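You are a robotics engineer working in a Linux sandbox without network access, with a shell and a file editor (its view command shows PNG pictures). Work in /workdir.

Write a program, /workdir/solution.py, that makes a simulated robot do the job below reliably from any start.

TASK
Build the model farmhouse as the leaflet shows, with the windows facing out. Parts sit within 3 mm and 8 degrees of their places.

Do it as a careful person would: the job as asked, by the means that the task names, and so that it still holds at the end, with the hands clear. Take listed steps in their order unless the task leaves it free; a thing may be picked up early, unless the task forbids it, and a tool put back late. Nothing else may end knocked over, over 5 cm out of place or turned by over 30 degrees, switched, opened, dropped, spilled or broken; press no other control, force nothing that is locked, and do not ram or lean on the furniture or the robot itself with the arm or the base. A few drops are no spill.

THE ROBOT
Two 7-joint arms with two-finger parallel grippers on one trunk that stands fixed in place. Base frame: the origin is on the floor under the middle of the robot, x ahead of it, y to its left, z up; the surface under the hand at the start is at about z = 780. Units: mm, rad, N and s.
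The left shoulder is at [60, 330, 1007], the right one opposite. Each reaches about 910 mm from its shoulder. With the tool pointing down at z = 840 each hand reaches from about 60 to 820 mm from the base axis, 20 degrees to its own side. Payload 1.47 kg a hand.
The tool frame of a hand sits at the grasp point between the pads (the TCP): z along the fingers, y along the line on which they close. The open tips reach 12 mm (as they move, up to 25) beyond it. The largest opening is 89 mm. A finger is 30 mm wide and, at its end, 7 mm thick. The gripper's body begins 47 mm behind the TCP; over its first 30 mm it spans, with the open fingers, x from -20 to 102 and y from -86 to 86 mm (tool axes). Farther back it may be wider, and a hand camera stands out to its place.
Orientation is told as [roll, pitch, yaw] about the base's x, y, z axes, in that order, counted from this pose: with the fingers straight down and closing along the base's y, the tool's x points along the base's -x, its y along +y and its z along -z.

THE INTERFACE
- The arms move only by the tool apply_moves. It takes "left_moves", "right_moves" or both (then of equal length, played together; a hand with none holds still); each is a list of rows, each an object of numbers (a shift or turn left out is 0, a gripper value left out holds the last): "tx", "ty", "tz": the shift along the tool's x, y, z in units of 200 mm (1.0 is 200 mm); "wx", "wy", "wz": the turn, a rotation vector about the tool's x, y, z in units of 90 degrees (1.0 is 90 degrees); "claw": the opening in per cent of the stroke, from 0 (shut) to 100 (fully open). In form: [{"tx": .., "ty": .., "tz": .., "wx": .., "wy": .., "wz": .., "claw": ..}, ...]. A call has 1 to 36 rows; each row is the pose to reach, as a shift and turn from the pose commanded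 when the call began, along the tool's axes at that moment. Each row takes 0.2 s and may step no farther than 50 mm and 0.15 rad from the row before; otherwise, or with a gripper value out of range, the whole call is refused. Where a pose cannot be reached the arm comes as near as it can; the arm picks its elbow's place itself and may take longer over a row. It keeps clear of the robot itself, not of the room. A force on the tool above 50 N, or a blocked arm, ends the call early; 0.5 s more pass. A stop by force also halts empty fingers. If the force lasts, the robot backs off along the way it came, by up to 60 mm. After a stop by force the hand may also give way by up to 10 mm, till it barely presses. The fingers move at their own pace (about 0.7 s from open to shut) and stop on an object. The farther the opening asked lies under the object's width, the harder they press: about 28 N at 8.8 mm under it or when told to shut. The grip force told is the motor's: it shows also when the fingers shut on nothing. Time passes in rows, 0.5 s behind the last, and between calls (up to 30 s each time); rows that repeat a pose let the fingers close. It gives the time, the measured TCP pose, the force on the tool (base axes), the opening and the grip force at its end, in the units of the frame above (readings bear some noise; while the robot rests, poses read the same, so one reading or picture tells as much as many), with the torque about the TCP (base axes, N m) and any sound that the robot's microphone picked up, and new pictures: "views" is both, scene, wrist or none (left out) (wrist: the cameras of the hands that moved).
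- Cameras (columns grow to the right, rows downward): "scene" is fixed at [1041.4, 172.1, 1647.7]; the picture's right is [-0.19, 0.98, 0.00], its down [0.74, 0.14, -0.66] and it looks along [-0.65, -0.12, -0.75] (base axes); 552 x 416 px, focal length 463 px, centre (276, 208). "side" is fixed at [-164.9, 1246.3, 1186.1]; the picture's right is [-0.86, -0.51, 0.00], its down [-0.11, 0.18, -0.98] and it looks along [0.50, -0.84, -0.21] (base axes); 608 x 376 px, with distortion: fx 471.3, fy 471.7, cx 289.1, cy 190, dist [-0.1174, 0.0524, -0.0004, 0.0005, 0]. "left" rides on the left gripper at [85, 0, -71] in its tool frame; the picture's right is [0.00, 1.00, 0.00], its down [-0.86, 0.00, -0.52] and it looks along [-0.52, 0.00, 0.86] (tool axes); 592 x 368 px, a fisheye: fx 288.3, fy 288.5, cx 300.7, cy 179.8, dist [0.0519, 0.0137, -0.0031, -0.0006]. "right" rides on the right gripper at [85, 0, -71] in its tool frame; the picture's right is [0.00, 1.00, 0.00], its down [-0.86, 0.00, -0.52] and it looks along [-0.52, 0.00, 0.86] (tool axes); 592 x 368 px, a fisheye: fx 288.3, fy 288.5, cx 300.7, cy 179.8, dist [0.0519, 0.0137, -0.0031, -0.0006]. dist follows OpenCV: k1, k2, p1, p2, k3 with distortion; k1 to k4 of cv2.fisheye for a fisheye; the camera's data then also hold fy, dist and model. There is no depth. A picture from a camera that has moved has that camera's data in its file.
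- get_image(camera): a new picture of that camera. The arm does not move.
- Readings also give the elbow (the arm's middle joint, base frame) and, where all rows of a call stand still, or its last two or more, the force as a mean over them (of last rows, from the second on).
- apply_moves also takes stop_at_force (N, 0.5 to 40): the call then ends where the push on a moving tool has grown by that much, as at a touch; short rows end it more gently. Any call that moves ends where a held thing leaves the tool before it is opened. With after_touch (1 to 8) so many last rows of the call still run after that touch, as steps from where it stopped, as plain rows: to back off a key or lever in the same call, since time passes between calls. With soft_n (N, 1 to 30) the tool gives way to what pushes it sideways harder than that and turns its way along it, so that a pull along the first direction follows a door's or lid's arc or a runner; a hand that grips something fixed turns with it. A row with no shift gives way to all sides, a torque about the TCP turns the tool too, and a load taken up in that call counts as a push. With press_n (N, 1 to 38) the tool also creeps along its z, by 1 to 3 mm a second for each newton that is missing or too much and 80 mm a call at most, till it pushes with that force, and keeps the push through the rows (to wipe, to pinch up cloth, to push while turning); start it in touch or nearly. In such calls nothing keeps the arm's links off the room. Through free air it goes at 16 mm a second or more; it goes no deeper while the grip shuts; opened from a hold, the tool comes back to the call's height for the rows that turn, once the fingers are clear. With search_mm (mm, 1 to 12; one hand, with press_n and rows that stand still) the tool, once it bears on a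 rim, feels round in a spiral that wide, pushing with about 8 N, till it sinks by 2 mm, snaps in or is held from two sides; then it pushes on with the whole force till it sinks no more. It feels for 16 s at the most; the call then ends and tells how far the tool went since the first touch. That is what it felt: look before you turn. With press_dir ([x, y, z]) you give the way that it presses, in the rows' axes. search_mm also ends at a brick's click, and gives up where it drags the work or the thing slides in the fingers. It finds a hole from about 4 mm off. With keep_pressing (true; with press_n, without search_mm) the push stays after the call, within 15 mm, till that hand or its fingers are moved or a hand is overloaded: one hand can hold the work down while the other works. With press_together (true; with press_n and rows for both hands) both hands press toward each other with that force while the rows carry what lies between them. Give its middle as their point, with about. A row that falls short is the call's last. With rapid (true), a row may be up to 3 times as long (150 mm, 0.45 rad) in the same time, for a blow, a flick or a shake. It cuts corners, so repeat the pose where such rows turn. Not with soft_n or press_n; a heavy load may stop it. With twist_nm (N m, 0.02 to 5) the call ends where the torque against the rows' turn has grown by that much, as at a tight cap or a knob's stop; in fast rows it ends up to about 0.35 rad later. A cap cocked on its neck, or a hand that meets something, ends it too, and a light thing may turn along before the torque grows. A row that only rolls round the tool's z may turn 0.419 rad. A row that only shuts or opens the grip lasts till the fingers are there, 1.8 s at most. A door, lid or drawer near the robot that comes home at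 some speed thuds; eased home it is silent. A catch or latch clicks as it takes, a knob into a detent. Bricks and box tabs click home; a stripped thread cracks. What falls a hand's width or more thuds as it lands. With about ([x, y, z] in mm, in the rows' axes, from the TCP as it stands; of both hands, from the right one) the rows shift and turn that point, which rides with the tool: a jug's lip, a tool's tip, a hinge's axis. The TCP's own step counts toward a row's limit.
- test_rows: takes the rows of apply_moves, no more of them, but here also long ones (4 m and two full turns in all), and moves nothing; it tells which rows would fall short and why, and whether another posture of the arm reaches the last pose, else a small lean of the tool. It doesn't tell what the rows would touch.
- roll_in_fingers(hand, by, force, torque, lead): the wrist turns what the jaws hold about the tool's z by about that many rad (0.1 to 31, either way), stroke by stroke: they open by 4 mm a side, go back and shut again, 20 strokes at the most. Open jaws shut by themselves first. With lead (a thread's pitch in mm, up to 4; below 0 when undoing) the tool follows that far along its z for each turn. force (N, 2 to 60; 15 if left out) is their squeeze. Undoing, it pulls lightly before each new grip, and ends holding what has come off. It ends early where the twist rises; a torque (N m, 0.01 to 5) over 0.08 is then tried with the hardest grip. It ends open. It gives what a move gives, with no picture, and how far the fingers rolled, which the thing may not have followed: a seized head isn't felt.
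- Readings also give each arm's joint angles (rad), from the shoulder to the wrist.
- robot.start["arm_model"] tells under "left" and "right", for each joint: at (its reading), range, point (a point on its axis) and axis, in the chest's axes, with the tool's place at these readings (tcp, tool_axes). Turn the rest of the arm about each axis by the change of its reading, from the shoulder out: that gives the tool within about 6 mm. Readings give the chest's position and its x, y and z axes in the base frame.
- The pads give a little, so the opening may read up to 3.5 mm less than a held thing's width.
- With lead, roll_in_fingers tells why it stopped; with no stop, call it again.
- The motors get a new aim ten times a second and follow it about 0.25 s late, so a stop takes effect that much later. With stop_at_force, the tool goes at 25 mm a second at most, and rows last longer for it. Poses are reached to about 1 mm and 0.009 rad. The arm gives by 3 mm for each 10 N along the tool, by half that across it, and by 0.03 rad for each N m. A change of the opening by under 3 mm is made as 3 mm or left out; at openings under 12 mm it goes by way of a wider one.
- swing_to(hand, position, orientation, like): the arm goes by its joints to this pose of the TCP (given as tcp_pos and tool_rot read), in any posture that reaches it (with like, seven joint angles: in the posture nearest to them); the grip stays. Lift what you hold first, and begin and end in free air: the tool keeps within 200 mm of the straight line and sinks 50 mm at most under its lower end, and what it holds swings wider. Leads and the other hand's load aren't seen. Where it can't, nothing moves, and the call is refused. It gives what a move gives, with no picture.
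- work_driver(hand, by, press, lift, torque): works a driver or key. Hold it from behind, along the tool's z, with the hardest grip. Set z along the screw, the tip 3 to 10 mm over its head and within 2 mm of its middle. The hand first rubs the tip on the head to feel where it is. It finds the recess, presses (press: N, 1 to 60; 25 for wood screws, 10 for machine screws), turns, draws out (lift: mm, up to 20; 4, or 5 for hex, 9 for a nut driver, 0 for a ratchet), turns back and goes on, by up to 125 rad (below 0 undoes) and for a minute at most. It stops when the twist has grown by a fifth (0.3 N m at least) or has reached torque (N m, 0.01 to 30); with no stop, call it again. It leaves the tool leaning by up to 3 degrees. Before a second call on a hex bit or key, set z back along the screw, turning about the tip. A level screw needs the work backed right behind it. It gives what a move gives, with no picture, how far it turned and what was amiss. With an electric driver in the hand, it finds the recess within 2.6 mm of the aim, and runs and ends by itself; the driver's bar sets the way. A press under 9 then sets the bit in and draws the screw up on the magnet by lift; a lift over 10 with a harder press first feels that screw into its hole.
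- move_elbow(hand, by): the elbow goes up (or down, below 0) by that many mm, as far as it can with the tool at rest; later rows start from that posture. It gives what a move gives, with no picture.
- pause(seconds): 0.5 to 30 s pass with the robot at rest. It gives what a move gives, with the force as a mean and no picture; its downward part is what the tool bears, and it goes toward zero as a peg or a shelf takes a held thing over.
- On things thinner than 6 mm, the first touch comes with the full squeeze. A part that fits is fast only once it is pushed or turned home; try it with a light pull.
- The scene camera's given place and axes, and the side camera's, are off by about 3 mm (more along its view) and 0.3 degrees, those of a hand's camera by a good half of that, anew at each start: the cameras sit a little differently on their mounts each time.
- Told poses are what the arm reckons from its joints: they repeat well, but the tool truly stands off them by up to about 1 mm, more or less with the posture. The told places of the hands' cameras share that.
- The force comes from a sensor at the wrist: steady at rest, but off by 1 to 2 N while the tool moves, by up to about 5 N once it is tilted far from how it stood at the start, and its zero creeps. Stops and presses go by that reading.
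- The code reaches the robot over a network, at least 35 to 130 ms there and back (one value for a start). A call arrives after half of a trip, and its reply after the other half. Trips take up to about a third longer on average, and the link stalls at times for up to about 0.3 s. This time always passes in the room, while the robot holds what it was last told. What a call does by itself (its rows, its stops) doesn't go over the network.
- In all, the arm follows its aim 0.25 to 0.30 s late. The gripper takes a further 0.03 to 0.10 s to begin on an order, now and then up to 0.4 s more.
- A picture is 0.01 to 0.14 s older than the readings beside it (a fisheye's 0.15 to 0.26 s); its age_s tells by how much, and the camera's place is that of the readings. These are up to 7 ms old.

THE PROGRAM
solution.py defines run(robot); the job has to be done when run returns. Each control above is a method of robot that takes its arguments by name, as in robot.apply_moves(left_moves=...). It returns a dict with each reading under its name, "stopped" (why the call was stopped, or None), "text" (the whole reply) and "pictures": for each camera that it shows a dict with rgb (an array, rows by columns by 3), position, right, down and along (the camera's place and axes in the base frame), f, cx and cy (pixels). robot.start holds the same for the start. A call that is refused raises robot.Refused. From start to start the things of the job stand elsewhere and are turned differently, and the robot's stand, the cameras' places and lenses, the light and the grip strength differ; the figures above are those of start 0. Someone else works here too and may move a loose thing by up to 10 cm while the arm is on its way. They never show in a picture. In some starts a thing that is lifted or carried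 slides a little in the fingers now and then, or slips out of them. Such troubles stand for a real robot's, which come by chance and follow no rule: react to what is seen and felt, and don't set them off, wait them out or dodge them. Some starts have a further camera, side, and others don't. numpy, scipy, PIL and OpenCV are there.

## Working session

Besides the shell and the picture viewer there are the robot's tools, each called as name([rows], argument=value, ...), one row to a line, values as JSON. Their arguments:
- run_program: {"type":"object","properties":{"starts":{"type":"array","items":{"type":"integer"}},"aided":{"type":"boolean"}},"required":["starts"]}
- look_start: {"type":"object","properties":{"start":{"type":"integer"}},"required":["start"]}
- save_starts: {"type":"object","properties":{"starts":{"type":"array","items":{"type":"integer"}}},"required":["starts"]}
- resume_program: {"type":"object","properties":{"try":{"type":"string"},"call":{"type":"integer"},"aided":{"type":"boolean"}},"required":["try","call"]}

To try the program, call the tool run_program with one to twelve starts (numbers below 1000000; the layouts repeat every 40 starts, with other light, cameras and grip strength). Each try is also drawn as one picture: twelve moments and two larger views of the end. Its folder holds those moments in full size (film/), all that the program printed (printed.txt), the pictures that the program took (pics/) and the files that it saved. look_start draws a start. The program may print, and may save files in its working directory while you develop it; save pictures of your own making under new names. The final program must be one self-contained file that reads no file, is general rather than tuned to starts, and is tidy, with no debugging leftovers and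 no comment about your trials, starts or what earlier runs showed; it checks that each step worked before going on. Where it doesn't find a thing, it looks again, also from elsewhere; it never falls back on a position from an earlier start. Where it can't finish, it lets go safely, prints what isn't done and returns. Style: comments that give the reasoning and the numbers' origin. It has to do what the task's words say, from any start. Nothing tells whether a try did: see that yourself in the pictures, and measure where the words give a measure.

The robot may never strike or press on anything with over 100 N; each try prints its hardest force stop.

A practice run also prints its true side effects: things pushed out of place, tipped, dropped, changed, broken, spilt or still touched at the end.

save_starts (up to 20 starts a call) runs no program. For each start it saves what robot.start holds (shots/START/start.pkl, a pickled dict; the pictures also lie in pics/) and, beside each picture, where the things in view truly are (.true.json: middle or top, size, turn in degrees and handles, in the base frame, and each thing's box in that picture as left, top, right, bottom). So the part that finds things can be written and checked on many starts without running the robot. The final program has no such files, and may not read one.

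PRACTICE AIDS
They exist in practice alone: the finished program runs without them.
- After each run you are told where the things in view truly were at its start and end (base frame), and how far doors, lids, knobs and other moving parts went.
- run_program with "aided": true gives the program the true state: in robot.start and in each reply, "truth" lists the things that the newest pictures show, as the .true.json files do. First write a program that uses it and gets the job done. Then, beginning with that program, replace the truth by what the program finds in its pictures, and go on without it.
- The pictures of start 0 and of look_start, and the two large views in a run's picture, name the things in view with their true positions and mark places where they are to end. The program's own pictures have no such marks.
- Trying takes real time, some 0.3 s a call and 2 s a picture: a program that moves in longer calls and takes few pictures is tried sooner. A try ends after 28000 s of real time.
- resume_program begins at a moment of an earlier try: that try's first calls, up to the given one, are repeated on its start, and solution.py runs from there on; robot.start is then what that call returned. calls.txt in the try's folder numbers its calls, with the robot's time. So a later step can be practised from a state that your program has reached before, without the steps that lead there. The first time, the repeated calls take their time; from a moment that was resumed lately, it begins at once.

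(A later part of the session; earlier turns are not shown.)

run_program(starts=[11,10,19,22,23,25,26,27])

```text
start 11: the program crashed; ended at 5 s after 3 calls; force stops 0; side effects: none; picture: runs/025_start11/film.png
truly, at the start (base frame, mm): farmhouse base middle [401.0, -50.0, 817.0], turned -90.0 degrees; model balcony middle [278.0, -109.0, 800.0], turned 72.0 degrees; model water trough middle [332.0, -214.0, 798.0], turned -126.0 degrees; long beam middle [312.0, 385.0, 798.0], turned 0.0 degrees; long beam middle [312.0, 344.0, 798.0], turned 0.0 degrees; short beam middle [312.0, 221.0, 798.0], turned 0.0 degrees; short beam middle [241.0, 17.0, 798.0], turned 96.0 degrees; window beam middle [485.0, 351.0, 798.0], turned 6.0 degrees; window beam middle [421.0, 170.0, 798.0], turned -90.0 degrees; short beam middle [312.0, 139.0, 798.0], turned 0.0 degrees; short beam middle [312.0, 98.0, 798.0], turned 0.0 degrees; long beam middle [312.0, 303.0, 798.0], turned 0.0 degrees; long beam middle [312.0, 262.0, 798.0], turned 0.0 degrees; short beam middle [493.0, 429.0, 787.0], turned -169.0 degrees; short beam middle [470.0, 143.0, 798.0], turned 101.0 degrees; model gable middle [252.0, -342.0, 809.0], turned 93.0 degrees
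truly, at the end (base frame, mm): farmhouse base middle [401.0, -50.0, 817.0], turned -90.0 degrees; model balcony middle [278.0, -109.0, 800.0], turned 72.0 degrees; model water trough middle [332.0, -214.0, 798.0], turned -126.0 degrees; long beam middle [312.0, 385.0, 798.0], turned 0.0 degrees; long beam middle [312.0, 344.0, 798.0], turned 0.0 degrees; short beam middle [312.0, 221.0, 798.0], turned 0.0 degrees; short beam middle [241.0, 17.0, 798.0], turned 96.0 degrees; window beam middle [485.0, 351.0, 798.0], turned 6.0 degrees; window beam middle [421.0, 170.0, 798.0], turned -90.0 degrees; short beam middle [312.0, 139.0, 798.0], turned 0.0 degrees; short beam middle [312.0, 98.0, 798.0], turned 0.0 degrees; long beam middle [312.0, 303.0, 798.0], turned 0.0 degrees; long beam middle [312.0, 262.0, 798.0], turned 0.0 degrees; short beam middle [493.0, 429.0, 787.0], turned -169.0 degrees; short beam middle [470.0, 143.0, 798.0], turned 101.0 degrees; model gable middle [252.0, -342.0, 809.0], turned 93.0 degrees
Traceback (most recent call last):
  File "solution.py", line 2096, in run
    try: _run(robot)
         ~~~~^^^^^^^
  File "solution.py", line 1969, in run
    builder.build()
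    ~~~~~~~~~~~~~^^
  File "solution.py", line 1941, in build
    if self.advance(kind, parent, place):
       ~~~~~~~~~~~~^^^^^^^^^^^^^^^^^^^^^
  File "solution.py", line 1904, in advance
    self.search()
    ~~~~~~~~~~~^^
  File "solution.py", line 1719, in search
    self.survey(zigzag)
    ~~~~~~~~~~~^^^^^^^^
  File "solution.py", line 1698, in survey
    for view in self.view_from(eye, field[np.linalg.norm(field - eye, axis=1) < 340])]
                ~~~~~~~~~~~~~~^^^^^^^^^^^^^^^^^^^^^^^^^^^^^^^^^^^^^^^^^^^^^^^^^^^^^^^
  File "solution.py", line 1664, in view_from
    view = self.scene.look(arm, eye + higher * Z, targets)
  File "solution.py", line 877, in look
    return arm.view if any(self.travel(arm, T, look=True) for T in itertools.islice(roomy, 3)) else None
                       ~~~^^^^^^^^^^^^^^^^^^^^^^^^^^^^^^^^^^^^^^^^^^^^^^^^^^^^^^^^^^^^^^^^^^^^
  File "solution.py", line 877, in <genexpr>
    return arm.view if any(self.travel(arm, T, look=True) for T in itertools.islice(roomy, 3)) else None
                           ~~~~~~~~~~~^^^^^^^^^^^^^^^^^^^
  File "solution.py", line 833, in travel
    stopped = arm.follow(poses[:free], gap, look and free == len(poses))
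  File "solution.py", line 1991, in g
    r = f(*a, **k)
  File "solution.py", line 654, in follow
    poses = [*poses, *list(poses[-1:]) * 3 * look]
                      ~~~~~~~~~~~~~~~~~~~~~^~~~~~
TypeError: can't multiply sequence by non-int of type 'numpy.bool'

start 10: the program crashed; ended at 5 s after 3 calls; force stops 0; side effects: none; picture: runs/025_start10/film.png
truly, at the start (base frame, mm): farmhouse base middle [401.0, 50.0, 817.0], turned -90.0 degrees; model balcony middle [253.0, -61.0, 800.0], turned 52.0 degrees; model water trough middle [244.0, -185.0, 798.0], turned 41.0 degrees; long beam middle [312.0, 485.0, 798.0], turned 0.0 degrees; long beam middle [312.0, 444.0, 798.0], turned 0.0 degrees; short beam middle [312.0, 321.0, 798.0], turned 0.0 degrees; short beam middle [312.0, 280.0, 798.0], turned 0.0 degrees; window beam middle [434.0, 512.0, 798.0], turned 94.0 degrees; window beam middle [499.0, 298.0, 798.0], turned -25.0 degrees; short beam middle [312.0, 239.0, 798.0], turned 0.0 degrees; short beam middle [312.0, 198.0, 798.0], turned 0.0 degrees; long beam middle [312.0, 403.0, 798.0], turned 0.0 degrees; long beam middle [312.0, 362.0, 798.0], turned 0.0 degrees; short beam middle [514.0, 483.0, 798.0], turned -6.0 degrees; short beam middle [228.0, 229.0, 789.0], turned -90.0 degrees; model gable middle [270.0, -399.0, 809.0], turned 79.0 degrees
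truly, at the end (base frame, mm): farmhouse base middle [401.0, 50.0, 817.0], turned -90.0 degrees; model balcony middle [253.0, -61.0, 800.0], turned 52.0 degrees; model water trough middle [244.0, -185.0, 798.0], turned 41.0 degrees; long beam middle [312.0, 485.0, 798.0], turned 0.0 degrees; long beam middle [312.0, 444.0, 798.0], turned 0.0 degrees; short beam middle [312.0, 321.0, 798.0], turned 0.0 degrees; short beam middle [312.0, 280.0, 798.0], turned 0.0 degrees; window beam middle [434.0, 512.0, 798.0], turned 94.0 degrees; window beam middle [499.0, 298.0, 798.0], turned -25.0 degrees; short beam middle [312.0, 239.0, 798.0], turned 0.0 degrees; short beam middle [312.0, 198.0, 798.0], turned 0.0 degrees; long beam middle [312.0, 403.0, 798.0], turned 0.0 degrees; long beam middle [312.0, 362.0, 798.0], turned 0.0 degrees; short beam middle [514.0, 483.0, 798.0], turned -6.0 degrees; short beam middle [228.0, 229.0, 789.0], turned -90.0 degrees; model gable middle [270.0, -399.0, 809.0], turned 79.0 degrees
Traceback (most recent call last):
  File "solution.py", line 2096, in run
    try: _run(robot)
         ~~~~^^^^^^^
  File "solution.py", line 1969, in run
    builder.build()
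    ~~~~~~~~~~~~~^^
  File "solution.py", line 1941, in build
    if self.advance(kind, parent, place):
       ~~~~~~~~~~~~^^^^^^^^^^^^^^^^^^^^^
  File "solution.py", line 1904, in advance
    self.search()
    ~~~~~~~~~~~^^
  File "solution.py", line 1719, in search
    self.survey(zigzag)
    ~~~~~~~~~~~^^^^^^^^
  File "solution.py", line 1698, in survey
    for view in self.view_from(eye, field[np.linalg.norm(field - eye, axis=1) < 340])]
                ~~~~~~~~~~~~~~^^^^^^^^^^^^^^^^^^^^^^^^^^^^^^^^^^^^^^^^^^^^^^^^^^^^^^^
  File "solution.py", line 1664, in view_from
    view = self.scene.look(arm, eye + higher * Z, targets)
  File "solution.py", line 877, in look
    return arm.view if any(self.travel(arm, T, look=True) for T in itertools.islice(roomy, 3)) else None
                       ~~~^^^^^^^^^^^^^^^^^^^^^^^^^^^^^^^^^^^^^^^^^^^^^^^^^^^^^^^^^^^^^^^^^^^^
  File "solution.py", line 877, in <genexpr>
    return arm.view if any(self.travel(arm, T, look=True) for T in itertools.islice(roomy, 3)) else None
                           ~~~~~~~~~~~^^^^^^^^^^^^^^^^^^^
  File "solution.py", line 833, in travel
    stopped = arm.follow(poses[:free], gap, look and free == len(poses))
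  File "solution.py", line 1991, in g
    r = f(*a, **k)
  File "solution.py", line 654, in follow
    poses = [*poses, *list(poses[-1:]) * 3 * look]
                      ~~~~~~~~~~~~~~~~~~~~~^~~~~~
TypeError: can't multiply sequence by non-int of type 'numpy.bool'

start 19: the program crashed; ended at 5 s after 3 calls; force stops 0; side effects: none; picture: runs/025_start19/film.png
truly, at the start (base frame, mm): farmhouse base middle [545.0, -80.0, 817.0], turned -91.0 degrees; model balcony middle [407.0, -144.0, 800.0], turned -120.0 degrees; model water trough middle [530.0, -282.0, 798.0], turned -173.0 degrees; long beam middle [460.0, 356.0, 798.0], turned -1.0 degrees; long beam middle [459.0, 315.0, 798.0], turned -1.0 degrees; short beam middle [458.0, 192.0, 798.0], turned -1.0 degrees; short beam middle [458.0, 151.0, 798.0], turned -1.0 degrees; window beam middle [560.0, 324.0, 798.0], turned 76.0 degrees; window beam middle [567.0, 140.0, 798.0], turned -91.0 degrees; short beam middle [648.0, 237.0, 798.0], turned 19.0 degrees; short beam middle [457.0, 69.0, 798.0], turned -1.0 degrees; long beam middle [459.0, 274.0, 798.0], turned -1.0 degrees; long beam middle [458.0, 233.0, 798.0], turned -1.0 degrees; short beam middle [656.0, 345.0, 798.0], turned -17.0 degrees; short beam middle [616.0, 140.0, 798.0], turned -91.0 degrees; model gable middle [405.0, -454.0, 809.0], turned -91.0 degrees
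truly, at the end (base frame, mm): farmhouse base middle [545.0, -80.0, 817.0], turned -91.0 degrees; model balcony middle [407.0, -144.0, 800.0], turned -120.0 degrees; model water trough middle [530.0, -282.0, 798.0], turned -173.0 degrees; long beam middle [460.0, 356.0, 798.0], turned -1.0 degrees; long beam middle [459.0, 315.0, 798.0], turned -1.0 degrees; short beam middle [458.0, 192.0, 798.0], turned -1.0 degrees; short beam middle [458.0, 151.0, 798.0], turned -1.0 degrees; window beam middle [560.0, 324.0, 798.0], turned 76.0 degrees; window beam middle [567.0, 140.0, 798.0], turned -91.0 degrees; short beam middle [648.0, 237.0, 798.0], turned 19.0 degrees; short beam middle [457.0, 69.0, 798.0], turned -1.0 degrees; long beam middle [459.0, 274.0, 798.0], turned -1.0 degrees; long beam middle [458.0, 233.0, 798.0], turned -1.0 degrees; short beam middle [656.0, 345.0, 798.0], turned -17.0 degrees; short beam middle [616.0, 140.0, 798.0], turned -91.0 degrees; model gable middle [405.0, -454.0, 809.0], turned -91.0 degrees
Traceback (most recent call last):
  File "solution.py", line 2096, in run
    try: _run(robot)
         ~~~~^^^^^^^
  File "solution.py", line 1969, in run
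    builder.build()
    ~~~~~~~~~~~~~^^
  File "solution.py", line 1941, in build
    if self.advance(kind, parent, place):
       ~~~~~~~~~~~~^^^^^^^^^^^^^^^^^^^^^
  File "solution.py", line 1904, in advance
    self.search()
    ~~~~~~~~~~~^^
  File "solution.py", line 1719, in search
    self.survey(zigzag)
    ~~~~~~~~~~~^^^^^^^^
  File "solution.py", line 1698, in survey
    for view in self.view_from(eye, field[np.linalg.norm(field - eye, axis=1) < 340])]
                ~~~~~~~~~~~~~~^^^^^^^^^^^^^^^^^^^^^^^^^^^^^^^^^^^^^^^^^^^^^^^^^^^^^^^
  File "solution.py", line 1664, in view_from
    view = self.scene.look(arm, eye + higher * Z, targets)
  File "solution.py", line 877, in look
    return arm.view if any(self.travel(arm, T, look=True) for T in itertools.islice(roomy, 3)) else None
                       ~~~^^^^^^^^^^^^^^^^^^^^^^^^^^^^^^^^^^^^^^^^^^^^^^^^^^^^^^^^^^^^^^^^^^^^
  File "solution.py", line 877, in <genexpr>
    return arm.view if any(self.travel(arm, T, look=True) for T in itertools.islice(roomy, 3)) else None
                           ~~~~~~~~~~~^^^^^^^^^^^^^^^^^^^
  File "solution.py", line 833, in travel
    stopped = arm.follow(poses[:free], gap, look and free == len(poses))
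  File "solution.py", line 1991, in g
    r = f(*a, **k)
  File "solution.py", line 654, in follow
    poses = [*poses, *list(poses[-1:]) * 3 * look]
                      ~~~~~~~~~~~~~~~~~~~~~^~~~~~
TypeError: can't multiply sequence by non-int of type 'numpy.bool'

start 22: the program crashed; ended at 9 s after 5 calls; force stops 0; side effects: none; picture: runs/025_start22/film.png
truly, at the start (base frame, mm): farmhouse base middle [483.0, -167.0, 817.0], turned -90.0 degrees; model balcony middle [375.0, -285.0, 800.0], turned -90.0 degrees; model water trough middle [475.0, -357.0, 798.0], turned -100.0 degrees; long beam middle [423.0, 246.0, 798.0], turned -177.0 degrees; long beam middle [412.0, 294.0, 798.0], turned 0.0 degrees; short beam middle [426.0, 189.0, 798.0], turned -27.0 degrees; short beam middle [412.0, 130.0, 798.0], turned 0.0 degrees; window beam middle [521.0, 285.0, 798.0], turned -90.0 degrees; window beam middle [521.0, 120.0, 798.0], turned -90.0 degrees; short beam middle [385.0, 366.0, 796.0], turned -17.0 degrees; short beam middle [412.0, 48.0, 798.0], turned 0.0 degrees; long beam middle [597.0, 207.0, 798.0], turned 90.0 degrees; long beam middle [407.0, 83.0, 798.0], turned 172.0 degrees; short beam middle [570.0, 285.0, 798.0], turned -90.0 degrees; short beam middle [570.0, 120.0, 798.0], turned -90.0 degrees; model gable middle [338.0, -326.0, 809.0], turned 95.0 degrees
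truly, at the end (base frame, mm): farmhouse base middle [483.0, -167.0, 817.0], turned -90.0 degrees; model balcony middle [375.0, -285.0, 800.0], turned -90.0 degrees; model water trough middle [475.0, -357.0, 798.0], turned -100.0 degrees; long beam middle [423.0, 246.0, 798.0], turned -177.0 degrees; long beam middle [412.0, 294.0, 798.0], turned 0.0 degrees; short beam middle [426.0, 189.0, 798.0], turned -27.0 degrees; short beam middle [412.0, 130.0, 798.0], turned 0.0 degrees; window beam middle [521.0, 285.0, 798.0], turned -90.0 degrees; window beam middle [521.0, 120.0, 798.0], turned -90.0 degrees; short beam middle [385.0, 366.0, 796.0], turned -17.0 degrees; short beam middle [412.0, 48.0, 798.0], turned 0.0 degrees; long beam middle [597.0, 207.0, 798.0], turned 90.0 degrees; long beam middle [407.0, 83.0, 798.0], turned 172.0 degrees; short beam middle [570.0, 285.0, 798.0], turned -90.0 degrees; short beam middle [570.0, 120.0, 798.0], turned -90.0 degrees; model gable middle [338.0, -326.0, 809.0], turned 95.0 degrees
Traceback (most recent call last):
  File "solution.py", line 2096, in run
    try: _run(robot)
         ~~~~^^^^^^^
  File "solution.py", line 1969, in run
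    builder.build()
    ~~~~~~~~~~~~~^^
  File "solution.py", line 1941, in build
    if self.advance(kind, parent, place):
       ~~~~~~~~~~~~^^^^^^^^^^^^^^^^^^^^^
  File "solution.py", line 1904, in advance
    self.search()
    ~~~~~~~~~~~^^
  File "solution.py", line 1719, in search
    self.survey(zigzag)
    ~~~~~~~~~~~^^^^^^^^
  File "solution.py", line 1698, in survey
    for view in self.view_from(eye, field[np.linalg.norm(field - eye, axis=1) < 340])]
                ~~~~~~~~~~~~~~^^^^^^^^^^^^^^^^^^^^^^^^^^^^^^^^^^^^^^^^^^^^^^^^^^^^^^^
  File "solution.py", line 1664, in view_from
    view = self.scene.look(arm, eye + higher * Z, targets)
  File "solution.py", line 877, in look
    return arm.view if any(self.travel(arm, T, look=True) for T in itertools.islice(roomy, 3)) else None
                       ~~~^^^^^^^^^^^^^^^^^^^^^^^^^^^^^^^^^^^^^^^^^^^^^^^^^^^^^^^^^^^^^^^^^^^^
  File "solution.py", line 877, in <genexpr>
    return arm.view if any(self.travel(arm, T, look=True) for T in itertools.islice(roomy, 3)) else None
                           ~~~~~~~~~~~^^^^^^^^^^^^^^^^^^^
  File "solution.py", line 833, in travel
    stopped = arm.follow(poses[:free], gap, look and free == len(poses))
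  File "solution.py", line 1991, in g
    r = f(*a, **k)
  File "solution.py", line 654, in follow
    poses = [*poses, *list(poses[-1:]) * 3 * look]
                      ~~~~~~~~~~~~~~~~~~~~~^~~~~~
TypeError: can't multiply sequence by non-int of type 'numpy.bool'

start 23: the program crashed; ended at 5 s after 3 calls; force stops 0; side effects: none; picture: runs/025_start23/film.png
truly, at the start (base frame, mm): farmhouse base middle [451.0, -100.0, 817.0], turned -90.0 degrees; model balcony middle [322.0, -196.0, 800.0], turned -120.0 degrees; model water trough middle [318.0, -120.0, 798.0], turned -131.0 degrees; long beam middle [362.0, 335.0, 798.0], turned 0.0 degrees; long beam middle [362.0, 294.0, 798.0], turned 0.0 degrees; short beam middle [362.0, 171.0, 798.0], turned 0.0 degrees; short beam middle [332.0, 133.0, 798.0], turned 176.0 degrees; window beam middle [471.0, 285.0, 798.0], turned -90.0 degrees; window beam middle [459.0, 106.0, 798.0], turned 82.0 degrees; short beam middle [362.0, 89.0, 798.0], turned 0.0 degrees; short beam middle [322.0, -6.0, 798.0], turned 59.0 degrees; long beam middle [362.0, 253.0, 798.0], turned 0.0 degrees; long beam middle [362.0, 212.0, 798.0], turned 0.0 degrees; short beam middle [520.0, 285.0, 798.0], turned -90.0 degrees; short beam middle [548.0, 172.0, 798.0], turned -49.0 degrees; model gable middle [315.0, -475.0, 809.0], turned -90.0 degrees
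truly, at the end (base frame, mm): farmhouse base middle [451.0, -100.0, 817.0], turned -90.0 degrees; model balcony middle [322.0, -196.0, 800.0], turned -120.0 degrees; model water trough middle [318.0, -120.0, 798.0], turned -131.0 degrees; long beam middle [362.0, 335.0, 798.0], turned 0.0 degrees; long beam middle [362.0, 294.0, 798.0], turned 0.0 degrees; short beam middle [362.0, 171.0, 798.0], turned 0.0 degrees; short beam middle [332.0, 133.0, 798.0], turned 176.0 degrees; window beam middle [471.0, 285.0, 798.0], turned -90.0 degrees; window beam middle [459.0, 106.0, 798.0], turned 82.0 degrees; short beam middle [362.0, 89.0, 798.0], turned 0.0 degrees; short beam middle [322.0, -6.0, 798.0], turned 59.0 degrees; long beam middle [362.0, 253.0, 798.0], turned 0.0 degrees; long beam middle [362.0, 212.0, 798.0], turned 0.0 degrees; short beam middle [520.0, 285.0, 798.0], turned -90.0 degrees; short beam middle [548.0, 172.0, 798.0], turned -49.0 degrees; model gable middle [315.0, -475.0, 809.0], turned -90.0 degrees
Traceback (most recent call last):
  File "solution.py", line 2096, in run
    try: _run(robot)
         ~~~~^^^^^^^
  File "solution.py", line 1969, in run
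    builder.build()
    ~~~~~~~~~~~~~^^
  File "solution.py", line 1941, in build
    if self.advance(kind, parent, place):
       ~~~~~~~~~~~~^^^^^^^^^^^^^^^^^^^^^
  File "solution.py", line 1904, in advance
    self.search()
    ~~~~~~~~~~~^^
  File "solution.py", line 1719, in search
    self.survey(zigzag)
    ~~~~~~~~~~~^^^^^^^^
  File "solution.py", line 1698, in survey
    for view in self.view_from(eye, field[np.linalg.norm(field - eye, axis=1) < 340])]
                ~~~~~~~~~~~~~~^^^^^^^^^^^^^^^^^^^^^^^^^^^^^^^^^^^^^^^^^^^^^^^^^^^^^^^
  File "solution.py", line 1664, in view_from
    view = self.scene.look(arm, eye + higher * Z, targets)
  File "solution.py", line 877, in look
    return arm.view if any(self.travel(arm, T, look=True) for T in itertools.islice(roomy, 3)) else None
                       ~~~^^^^^^^^^^^^^^^^^^^^^^^^^^^^^^^^^^^^^^^^^^^^^^^^^^^^^^^^^^^^^^^^^^^^
  File "solution.py", line 877, in <genexpr>
    return arm.view if any(self.travel(arm, T, look=True) for T in itertools.islice(roomy, 3)) else None
                           ~~~~~~~~~~~^^^^^^^^^^^^^^^^^^^
  File "solution.py", line 833, in travel
    stopped = arm.follow(poses[:free], gap, look and free == len(poses))
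  File "solution.py", line 1991, in g
    r = f(*a, **k)
  File "solution.py", line 654, in follow
    poses = [*poses, *list(poses[-1:]) * 3 * look]
                      ~~~~~~~~~~~~~~~~~~~~~^~~~~~
TypeError: can't multiply sequence by non-int of type 'numpy.bool'

start 25: the program crashed; ended at 5 s after 4 calls; force stops 0; side effects: none; picture: runs/025_start25/film.png
truly, at the start (base frame, mm): farmhouse base middle [501.0, 50.0, 817.0], turned -90.0 degrees; model balcony middle [368.0, 84.0, 800.0], turned -4.0 degrees; model water trough middle [392.0, -190.0, 798.0], turned 134.0 degrees; long beam middle [419.0, 528.0, 787.0], turned 7.0 degrees; long beam middle [412.0, 444.0, 798.0], turned 0.0 degrees; short beam middle [420.0, 307.0, 798.0], turned -180.0 degrees; short beam middle [412.0, 280.0, 798.0], turned 0.0 degrees; window beam middle [532.0, 482.0, 798.0], turned 96.0 degrees; window beam middle [521.0, 270.0, 798.0], turned -90.0 degrees; short beam middle [412.0, 239.0, 798.0], turned 0.0 degrees; short beam middle [412.0, 198.0, 798.0], turned 0.0 degrees; long beam middle [412.0, 403.0, 798.0], turned 0.0 degrees; long beam middle [412.0, 362.0, 798.0], turned 0.0 degrees; short beam middle [601.0, 479.0, 798.0], turned 60.0 degrees; short beam middle [570.0, 270.0, 798.0], turned -90.0 degrees; model gable middle [445.0, -408.0, 809.0], turned 85.0 degrees
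truly, at the end (base frame, mm): farmhouse base middle [501.0, 50.0, 817.0], turned -90.0 degrees; model balcony middle [368.0, 84.0, 800.0], turned -4.0 degrees; model water trough middle [392.0, -190.0, 798.0], turned 134.0 degrees; long beam middle [419.0, 528.0, 787.0], turned 7.0 degrees; long beam middle [412.0, 444.0, 798.0], turned 0.0 degrees; short beam middle [420.0, 307.0, 798.0], turned -180.0 degrees; short beam middle [412.0, 280.0, 798.0], turned 0.0 degrees; window beam middle [532.0, 482.0, 798.0], turned 96.0 degrees; window beam middle [521.0, 270.0, 798.0], turned -90.0 degrees; short beam middle [412.0, 239.0, 798.0], turned 0.0 degrees; short beam middle [412.0, 198.0, 798.0], turned 0.0 degrees; long beam middle [412.0, 403.0, 798.0], turned 0.0 degrees; long beam middle [412.0, 362.0, 798.0], turned 0.0 degrees; short beam middle [601.0, 479.0, 798.0], turned 60.0 degrees; short beam middle [570.0, 270.0, 798.0], turned -90.0 degrees; model gable middle [445.0, -408.0, 809.0], turned 85.0 degrees
Traceback (most recent call last):
  File "solution.py", line 2096, in run
    try: _run(robot)
         ~~~~^^^^^^^
  File "solution.py", line 1969, in run
    builder.build()
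    ~~~~~~~~~~~~~^^
  File "solution.py", line 1941, in build
    if self.advance(kind, parent, place):
       ~~~~~~~~~~~~^^^^^^^^^^^^^^^^^^^^^
  File "solution.py", line 1904, in advance
    self.search()
    ~~~~~~~~~~~^^
  File "solution.py", line 1719, in search
    self.survey(zigzag)
    ~~~~~~~~~~~^^^^^^^^
  File "solution.py", line 1698, in survey
    for view in self.view_from(eye, field[np.linalg.norm(field - eye, axis=1) < 340])]
                ~~~~~~~~~~~~~~^^^^^^^^^^^^^^^^^^^^^^^^^^^^^^^^^^^^^^^^^^^^^^^^^^^^^^^
  File "solution.py", line 1664, in view_from
    view = self.scene.look(arm, eye + higher * Z, targets)
  File "solution.py", line 877, in look
    return arm.view if any(self.travel(arm, T, look=True) for T in itertools.islice(roomy, 3)) else None
                       ~~~^^^^^^^^^^^^^^^^^^^^^^^^^^^^^^^^^^^^^^^^^^^^^^^^^^^^^^^^^^^^^^^^^^^^
  File "solution.py", line 877, in <genexpr>
    return arm.view if any(self.travel(arm, T, look=True) for T in itertools.islice(roomy, 3)) else None
                           ~~~~~~~~~~~^^^^^^^^^^^^^^^^^^^
  File "solution.py", line 833, in travel
    stopped = arm.follow(poses[:free], gap, look and free == len(poses))
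  File "solution.py", line 1991, in g
    r = f(*a, **k)
  File "solution.py", line 654, in follow
    poses = [*poses, *list(poses[-1:]) * 3 * look]
                      ~~~~~~~~~~~~~~~~~~~~~^~~~~~
TypeError: can't multiply sequence by non-int of type 'numpy.bool'

start 26: the program crashed; ended at 4 s after 3 calls; force stops 0; side effects: none; picture: runs/025_start26/film.png
truly, at the start (base frame, mm): farmhouse base middle [401.0, -100.0, 817.0], turned -90.0 degrees; model balcony middle [274.0, -242.0, 800.0], turned -60.0 degrees; model water trough middle [371.0, -238.0, 798.0], turned -80.0 degrees; long beam middle [311.0, 371.0, 795.0], turned -161.0 degrees; long beam middle [312.0, 294.0, 798.0], turned 0.0 degrees; short beam middle [419.0, 97.0, 798.0], turned -86.0 degrees; short beam middle [312.0, 130.0, 798.0], turned 0.0 degrees; window beam middle [421.0, 285.0, 798.0], turned -90.0 degrees; window beam middle [515.0, 278.0, 798.0], turned -12.0 degrees; short beam middle [268.0, 60.0, 798.0], turned 45.0 degrees; short beam middle [275.0, -138.0, 798.0], turned 70.0 degrees; long beam middle [312.0, 253.0, 798.0], turned 0.0 degrees; long beam middle [312.0, 212.0, 798.0], turned 0.0 degrees; short beam middle [504.0, 189.0, 798.0], turned 92.0 degrees; short beam middle [470.0, 120.0, 798.0], turned -90.0 degrees; model gable middle [288.0, -504.0, 809.0], turned 114.0 degrees
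truly, at the end (base frame, mm): farmhouse base middle [401.0, -100.0, 817.0], turned -90.0 degrees; model balcony middle [274.0, -242.0, 800.0], turned -60.0 degrees; model water trough middle [371.0, -238.0, 798.0], turned -80.0 degrees; long beam middle [311.0, 371.0, 795.0], turned -161.0 degrees; long beam middle [312.0, 294.0, 798.0], turned 0.0 degrees; short beam middle [419.0, 97.0, 798.0], turned -86.0 degrees; short beam middle [312.0, 130.0, 798.0], turned 0.0 degrees; window beam middle [421.0, 285.0, 798.0], turned -90.0 degrees; window beam middle [515.0, 278.0, 798.0], turned -12.0 degrees; short beam middle [268.0, 60.0, 798.0], turned 45.0 degrees; short beam middle [275.0, -138.0, 798.0], turned 70.0 degrees; long beam middle [312.0, 253.0, 798.0], turned 0.0 degrees; long beam middle [312.0, 212.0, 798.0], turned 0.0 degrees; short beam middle [504.0, 189.0, 798.0], turned 92.0 degrees; short beam middle [470.0, 120.0, 798.0], turned -90.0 degrees; model gable middle [288.0, -504.0, 809.0], turned 114.0 degrees
Traceback (most recent call last):
  File "solution.py", line 2096, in run
    try: _run(robot)
         ~~~~^^^^^^^
  File "solution.py", line 1969, in run
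    builder.build()
    ~~~~~~~~~~~~~^^
  File "solution.py", line 1941, in build
    if self.advance(kind, parent, place):
       ~~~~~~~~~~~~^^^^^^^^^^^^^^^^^^^^^
  File "solution.py", line 1904, in advance
    self.search()
    ~~~~~~~~~~~^^
  File "solution.py", line 1719, in search
    self.survey(zigzag)
    ~~~~~~~~~~~^^^^^^^^
  File "solution.py", line 1698, in survey
    for view in self.view_from(eye, field[np.linalg.norm(field - eye, axis=1) < 340])]
                ~~~~~~~~~~~~~~^^^^^^^^^^^^^^^^^^^^^^^^^^^^^^^^^^^^^^^^^^^^^^^^^^^^^^^
  File "solution.py", line 1664, in view_from
    view = self.scene.look(arm, eye + higher * Z, targets)
  File "solution.py", line 877, in look
    return arm.view if any(self.travel(arm, T, look=True) for T in itertools.islice(roomy, 3)) else None
                       ~~~^^^^^^^^^^^^^^^^^^^^^^^^^^^^^^^^^^^^^^^^^^^^^^^^^^^^^^^^^^^^^^^^^^^^
  File "solution.py", line 877, in <genexpr>
    return arm.view if any(self.travel(arm, T, look=True) for T in itertools.islice(roomy, 3)) else None
                           ~~~~~~~~~~~^^^^^^^^^^^^^^^^^^^
  File "solution.py", line 833, in travel
    stopped = arm.follow(poses[:free], gap, look and free == len(poses))
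  File "solution.py", line 1991, in g
    r = f(*a, **k)
  File "solution.py", line 654, in follow
    poses = [*poses, *list(poses[-1:]) * 3 * look]
                      ~~~~~~~~~~~~~~~~~~~~~^~~~~~
TypeError: can't multiply sequence by non-int of type 'numpy.bool'

start 27: the program crashed; ended at 5 s after 3 calls; force stops 0; side effects: none; picture: runs/025_start27/film.png
truly, at the start (base frame, mm): farmhouse base middle [401.0, 50.0, 817.0], turned -90.0 degrees; model balcony middle [409.0, -119.0, 800.0], turned 80.0 degrees; model water trough middle [238.0, -150.0, 798.0], turned -156.0 degrees; long beam middle [527.0, 452.0, 787.0], turned -87.0 degrees; long beam middle [277.0, 517.0, 797.0], turned -120.0 degrees; short beam middle [312.0, 321.0, 798.0], turned 0.0 degrees; short beam middle [312.0, 280.0, 798.0], turned 0.0 degrees; window beam middle [421.0, 435.0, 798.0], turned -90.0 degrees; window beam middle [421.0, 270.0, 798.0], turned -90.0 degrees; short beam middle [312.0, 239.0, 798.0], turned 0.0 degrees; short beam middle [312.0, 198.0, 798.0], turned 0.0 degrees; long beam middle [312.0, 403.0, 798.0], turned 0.0 degrees; long beam middle [244.0, 105.0, 798.0], turned -88.0 degrees; short beam middle [470.0, 435.0, 798.0], turned -90.0 degrees; short beam middle [470.0, 270.0, 798.0], turned -90.0 degrees; model gable middle [358.0, -346.0, 809.0], turned -97.0 degrees
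truly, at the end (base frame, mm): farmhouse base middle [401.0, 50.0, 817.0], turned -90.0 degrees; model balcony middle [409.0, -119.0, 800.0], turned 80.0 degrees; model water trough middle [238.0, -150.0, 798.0], turned -156.0 degrees; long beam middle [527.0, 452.0, 787.0], turned -87.0 degrees; long beam middle [277.0, 517.0, 797.0], turned -120.0 degrees; short beam middle [312.0, 321.0, 798.0], turned 0.0 degrees; short beam middle [312.0, 280.0, 798.0], turned 0.0 degrees; window beam middle [421.0, 435.0, 798.0], turned -90.0 degrees; window beam middle [421.0, 270.0, 798.0], turned -90.0 degrees; short beam middle [312.0, 239.0, 798.0], turned 0.0 degrees; short beam middle [312.0, 198.0, 798.0], turned 0.0 degrees; long beam middle [312.0, 403.0, 798.0], turned 0.0 degrees; long beam middle [244.0, 105.0, 798.0], turned -88.0 degrees; short beam middle [470.0, 435.0, 798.0], turned -90.0 degrees; short beam middle [470.0, 270.0, 798.0], turned -90.0 degrees; model gable middle [358.0, -346.0, 809.0], turned -97.0 degrees
Traceback (most recent call last):
  File "solution.py", line 2096, in run
    try: _run(robot)
         ~~~~^^^^^^^
  File "solution.py", line 1969, in run
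    builder.build()
    ~~~~~~~~~~~~~^^
  File "solution.py", line 1941, in build
    if self.advance(kind, parent, place):
       ~~~~~~~~~~~~^^^^^^^^^^^^^^^^^^^^^
  File "solution.py", line 1904, in advance
    self.search()
    ~~~~~~~~~~~^^
  File "solution.py", line 1719, in search
    self.survey(zigzag)
    ~~~~~~~~~~~^^^^^^^^
  File "solution.py", line 1698, in survey
    for view in self.view_from(eye, field[np.linalg.norm(field - eye, axis=1) < 340])]
                ~~~~~~~~~~~~~~^^^^^^^^^^^^^^^^^^^^^^^^^^^^^^^^^^^^^^^^^^^^^^^^^^^^^^^
  File "solution.py", line 1664, in view_from
    view = self.scene.look(arm, eye + higher * Z, targets)
  File "solution.py", line 877, in look
    return arm.view if any(self.travel(arm, T, look=True) for T in itertools.islice(roomy, 3)) else None
                       ~~~^^^^^^^^^^^^^^^^^^^^^^^^^^^^^^^^^^^^^^^^^^^^^^^^^^^^^^^^^^^^^^^^^^^^
  File "solution.py", line 877, in <genexpr>
    return arm.view if any(self.travel(arm, T, look=True) for T in itertools.islice(roomy, 3)) else None
                           ~~~~~~~~~~~^^^^^^^^^^^^^^^^^^^
  File "solution.py", line 833, in travel
    stopped = arm.follow(poses[:free], gap, look and free == len(poses))
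  File "solution.py", line 1991, in g
    r = f(*a, **k)
  File "solution.py", line 654, in follow
    poses = [*poses, *list(poses[-1:]) * 3 * look]
                      ~~~~~~~~~~~~~~~~~~~~~^~~~~~
TypeError: can't multiply sequence by non-int of type 'numpy.bool'
```

```bash
cd /workdir && cat build.sh && wc -l src/*.py && cat src/e_scene.py
```

```text
cd /workdir; cat src/[a-z]_*.py > solution.py; if [ "$1" = diag ]; then cat dev/diag.py >> solution.py; fi; python -m py_compile solution.py && wc -l solution.py
   207 src/a_geometry.py
   195 src/b_models.py
   148 src/c_view.py
   134 src/d_arm.py
   193 src/e_scene.py
   291 src/f_find.py
   238 src/g_plan.py
   224 src/h_handle.py
   342 src/i_job.py
  1972 total


# ----------------------------------------------------------------------------------------------
# What stands where, and how to get about without touching it.
# ----------------------------------------------------------------------------------------------
class Part:
    """unseen holds the turns that bring to -y those sides of a long beam that may yet have windows.
    A part is trusted once a search has found it where one poor picture failed to show it."""

    def __init__(self, kind, pose):
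        self.kind, self.pose, self.unseen, self.trusted = kind, pose, spins(2) if kind is LONG else [], False

    @property
    def middle(self):
        return apply(self.pose, self.kind.shape.middle)


def find_board(views):
    """The place and heading at which a rectangle of the mat's size covers the most green."""
    cell, best = 4, (-np.inf, None)
    points = grid(np.arange(0, 1200, cell), np.arange(-1000, 1000, cell), MAT_Z)[:, :, 0]
    green = np.zeros(points.shape[:2], np.float32)
    for view in views:
        r, g, b = np.moveaxis(sample(view.smooth, view.project(points)), -1, 0)
        seen = view.sees(points.reshape(-1, 3)).reshape(green.shape)
        green += seen * np.where((g > 1.1 * r) & (g > b), 1, -0.5)
    for yaw in range(-20, 21):
        inside = apply(turn(Z, -yaw), grid(np.arange(-75, 76), np.arange(-130, 131), 0)[:, :, 0] * cell)
        mat = np.clip((MAT.high[:2] - np.abs(inside[..., :2])) / cell + 0.5, 0, 1).prod(-1)
        cover = cv2.filter2D(green, -1, (mat / mat.sum()).astype(np.float32), borderType=cv2.BORDER_CONSTANT)
        if cover.max() > best[0]:
            best = cover.max(), shift(*points.reshape(-1, 3)[cover.argmax()]) @ turn(Z, yaw)
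    return fit([(MAT, UPRIGHT)], best[1], views, [], [5, 5, 0.1, 0.1, 0.1, 1], (5, 4, 3, 2)) if best[0] > 0.15 else None


def mat_tone(view, board):
    """The mat's tone as this camera shows it, against which all paints are judged."""
    points = apply(board, MAT.face)
    points = points[view.sees(points) & (unit(view.eye - points)[:, 2] > 0.5)]
    tones = sample(view.tones, view.project(points)[:, None])[:, 0]
    return np.median(tones[tones[:, 1] <= np.median(tones[:, 1])], axis=0) if len(points) > 50 else np.zeros(3)


def surface(shape, T):
    return apply(T, np.vstack([shape.edge, shape.face[::2]]))


def clearances(solid, T, points, limit=30):
    """How far each piece of the solid, put at T, is from the nearest of the points."""
    local = apply(inv(T), points)
    near = local[((local > solid.low - limit) & (local < solid.high + limit)).all(1)]
    return solid.gaps(near).min(0, initial=limit)


class Scene:
    def __init__(self, board):
        self.board, self.parts, self.lost = board, [], []
        # The tool poses of the grasps that were made since a part was last set in.
        self.tried = []
        self.leaflet = board @ LEAFLET_PLACE

    def lose(self, part):
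        """The part's pose now only tells where to look for it."""
        if part in self.parts:
            self.parts.remove(part)
            self.lost.append(part)

    def regain(self, part):
        if part in self.lost:
            self.lost.remove(part)
            self.parts.append(part)

    def solids(self, *without):
        return [(LEAFLET, self.leaflet), *((p.kind.shape, p.pose) for p in self.parts if p not in without)]

    def obstacles(self, *without):
        """Points on everything but the flat ground, 5 mm apart or less on the parts. A lost part
        may stand anywhere within 100 mm of its last place, so it gets a lid that wide."""
        lids = [grid(*[np.arange(-1, 1.01, 0.07) * (100 + p.kind.shape.radius)] * 2, MAT_Z + p.kind.shape.high[2]).reshape(-1, 3)
                + p.middle * [1, 1, 0] for p in self.lost]
        return np.vstack([apply(self.board, BOARD.edge), *lids, *(surface(*item) for item in self.solids(*without))])

    def ground(self, points):
        on_board = (np.abs(apply(inv(self.board), points)[..., :2]) <= BOARD.high[:2]).all(-1)
        return np.where(on_board, MAT_Z, TABLE_Z)

    def trespass(self, poses):
        """How deep the hand reaches, at each pose, into the space where unknown things may stand. The kit's
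        own place is taken to end 70 mm beyond the board, and a jar or mug to be 150 mm high at most."""
        local = inv(self.board) @ poses
        x, y, z = np.moveaxis(local[..., :3, :3] @ hand(40).corners.T + local[..., :3, 3:], -2, 0)
        beyond = np.maximum(x - BOARD.high[0], np.abs(y) - BOARD.high[1])
        return np.minimum(beyond - 70, BOARD.low[2] + 150 - z).max(-1).clip(0)

    def room(self, arm, T, gap, points):
        """The least distance of the hand at T, its forearm and its load from anything."""
        moving = [(hand(round(gap)), T)] + ([(arm.load.kind.shape, T @ arm.grip)] if arm.load else [])
        _, _, _, wrist, elbow = arm.posture(T)
        tall = points[points[:, 2] > min(wrist[2], elbow[2]) - 90]
        share = np.clip((tall - wrist) @ (elbow - wrist) / arm.FORE ** 2, 0, 1)
        forearm = np.linalg.norm(tall - wrist - share[:, None] * (elbow - wrist), axis=1).min(initial=200) - 60
        return min(forearm, *(min(clearances(solid, at, points).min(), apply(at, solid.corners)[:, 2].min() - MAT_Z)
                              for solid, at in moving))

    def route(self, arm, goal, gap):
        """The lowest of a few ways to the goal that stays within reach and clear of everything."""
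        start, gap = arm.pose, max(gap, arm.gap)
        points = np.vstack([self.obstacles(arm.load), surface(hand_as_part(round(arm.other.gap)).shape, arm.other.pose)])
        ends = [max(self.room(arm, T, gap, points), 0) for T in (start, goal)]

        def clear(poses, margin):
            # A load stays well over the table, where it can be found again if it should slip.
            inward = apply(inv(self.board), np.array([start, goal, *poses])[:, :3, 3])[:, 0]
            if arm.load and inward.min() < min(*inward[:2], BOARD.low[0] + 50) - 1:
                return False
            # The room asked for grows from what there is at the two ends.
            for T in poses[np.argsort(np.arange(len(poses)) % 5, kind='stable')]:
                need = min(margin, *(0.8 * room + 0.2 * sum(apart(T, end)) - 2 for room, end in zip(ends, (start, goal))))
                if self.room(arm, T, gap, points) < need:
                    return False
            return True

        ways = sorted(itertools.product((None, 0, 30, 70, 120, 180), (0, 80, 180)), key=lambda way: (-20 if way[0] is None else way[0]) + way[1])
        # The arm cuts corners by about half a row, so a narrow way has to be taken in short rows.
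        for (margin, step), (lift, back) in itertools.product(((25, 45), (12, 15)), ways):
            vias = [start.copy(), goal.copy()]
            for via in vias:
                via[2, 3] = via[2, 3] if lift is None else max(start[2, 3], goal[2, 3]) + lift
                via[:2, 3] += back * unit(arm.shoulder[:2] + [150, 0] - via[:2, 3])
            # The last joint cannot turn round and round: take the way that does not pass its end.
            for extra in (0, -1, 1):
                middle = line(*vias, step, extra)
                if np.abs(np.diff([arm.roll, *arm.posture(middle)[2]])).max() < 120:
                    break
            legs = [line(start, vias[0], step), middle, line(vias[1], goal, step)]
            poses = np.concatenate([leg for leg, begin in zip(legs, (start, *vias)) if sum(apart(begin, leg[-1])) > 0.5] or legs[2:])
            spare, bend = arm.posture(poses)[:2]
            in_reach = spare.min() > min(5, spare[0] - 1) and spare.max() < max(420, spare[0] + 1) and bend.min() > min(8, bend[0] - 1)
            if in_reach and not self.trespass(np.array([vias[0], *middle])).any() and clear(poses, margin) and arm.can_follow(poses):
                return poses
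        return None

    def travel(self, arm, goal, gap=None, look=False):
        """Takes the hand to the goal. False if there is no way there. Where unknown things may stand, it comes down by feel."""
        poses = self.route(arm, goal, arm.gap if gap is None else gap)
        if poses is None:
            return False
        free = len(poses) - np.cumprod(self.trespass(poses)[::-1] > 0).sum()
        stopped = arm.follow(poses[:free], gap, look and free == len(poses))
        if stopped:
            raise Trouble(f'the {arm.name} arm was stopped on its way ({stopped})')
        if arm.follow(poses[free:], gap, look, stop_at_force=TOUCH):
            arm.refused.append(goal)
            raise Trouble(f'the {arm.name} hand met something beside the board')
        return True

    def park(self, arm):
        """Takes the empty hand high up and far out, clear of the other arm even when that reaches across. An arm's
        posture drifts with its moves, till the first joint is at its end; here there is room to set it right."""
        spot = shift(150, 700 * arm.side, 1100)
        poses = spot @ np.array(spins(12)) @ DOWN
        poses = poses[np.argsort(3 * arm.strain(poses) + np.abs(arm.posture(poses)[2] - arm.roll) / 180)]
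        if apart(arm.pose, spot)[0] > 30 and not any(self.travel(arm, T) for T in poses[:4]):
            # A swing sinks by 50 mm at most, so from this height it passes over the leaflet.
            arm.follow(line(arm.pose, shift(z=1150 - arm.pose[2, 3]) @ arm.pose, 25))
            if arm.pose[2, 3] > 1130:
                arm.swing(shift(z=50) @ poses[0])
                self.travel(arm, poses[0])
        if apart(arm.pose, spot)[0] > 30:
            raise Trouble(f'the {arm.name} arm cannot get out of the way')
        if abs(arm.swivel) > 35:
            arm.swing(arm.pose)

    def make_ready(self, arm):
        """Gets the other arm out of the way, and sets this one's posture right if it has drifted far."""
        self.park(arm.other)
        if abs(arm.swivel) > 90 and not arm.load:
            self.park(arm)

    def look(self, arm, eye, targets):
        """A picture from the eye's place, with the hand turned to show most of the targets; or None."""
        poses = np.array([turn(Z, yaw) @ turn(Y, pitch) @ DOWN for yaw in range(0, 360, 30) for pitch in (-13, 0, 13, 26)])
        cameras = poses @ CAMERA
        poses[:, :3, 3] = eye - cameras[:, :3, 3]
        # The picture spans 56 degrees to either side and 36 up and down; the fingers fill its lower part.
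        aside, below = np.degrees(np.arcsin(unit(targets - eye) @ cameras[:, :3, :2])).transpose(2, 0, 1)
        hidden = np.array([hand_in_view(round(arm.gap)).hides(CAMERA[:3, 3], apply(inv(T), targets)) for T in poses])
        shown = ((~hidden & (np.abs(aside) < 50) & (below > -30) & (below < 20)) * (1 - (aside / 110) ** 2)).mean(1)
        strain, roll, points = arm.strain(poses), arm.posture(poses)[2], self.obstacles()
        costs = np.abs(roll - arm.roll) / 90 + 2 * strain + self.trespass(poses) / 15 - 10 * shown
        ranked = [k for k in np.argsort(costs) if strain[k] < 1 and shown[k] > 0.3]
        roomy = (poses[k] for k in ranked if self.room(arm, poses[k], arm.gap, points) > 20)
        return arm.view if any(self.travel(arm, T, look=True) for T in itertools.islice(roomy, 3)) else None
```

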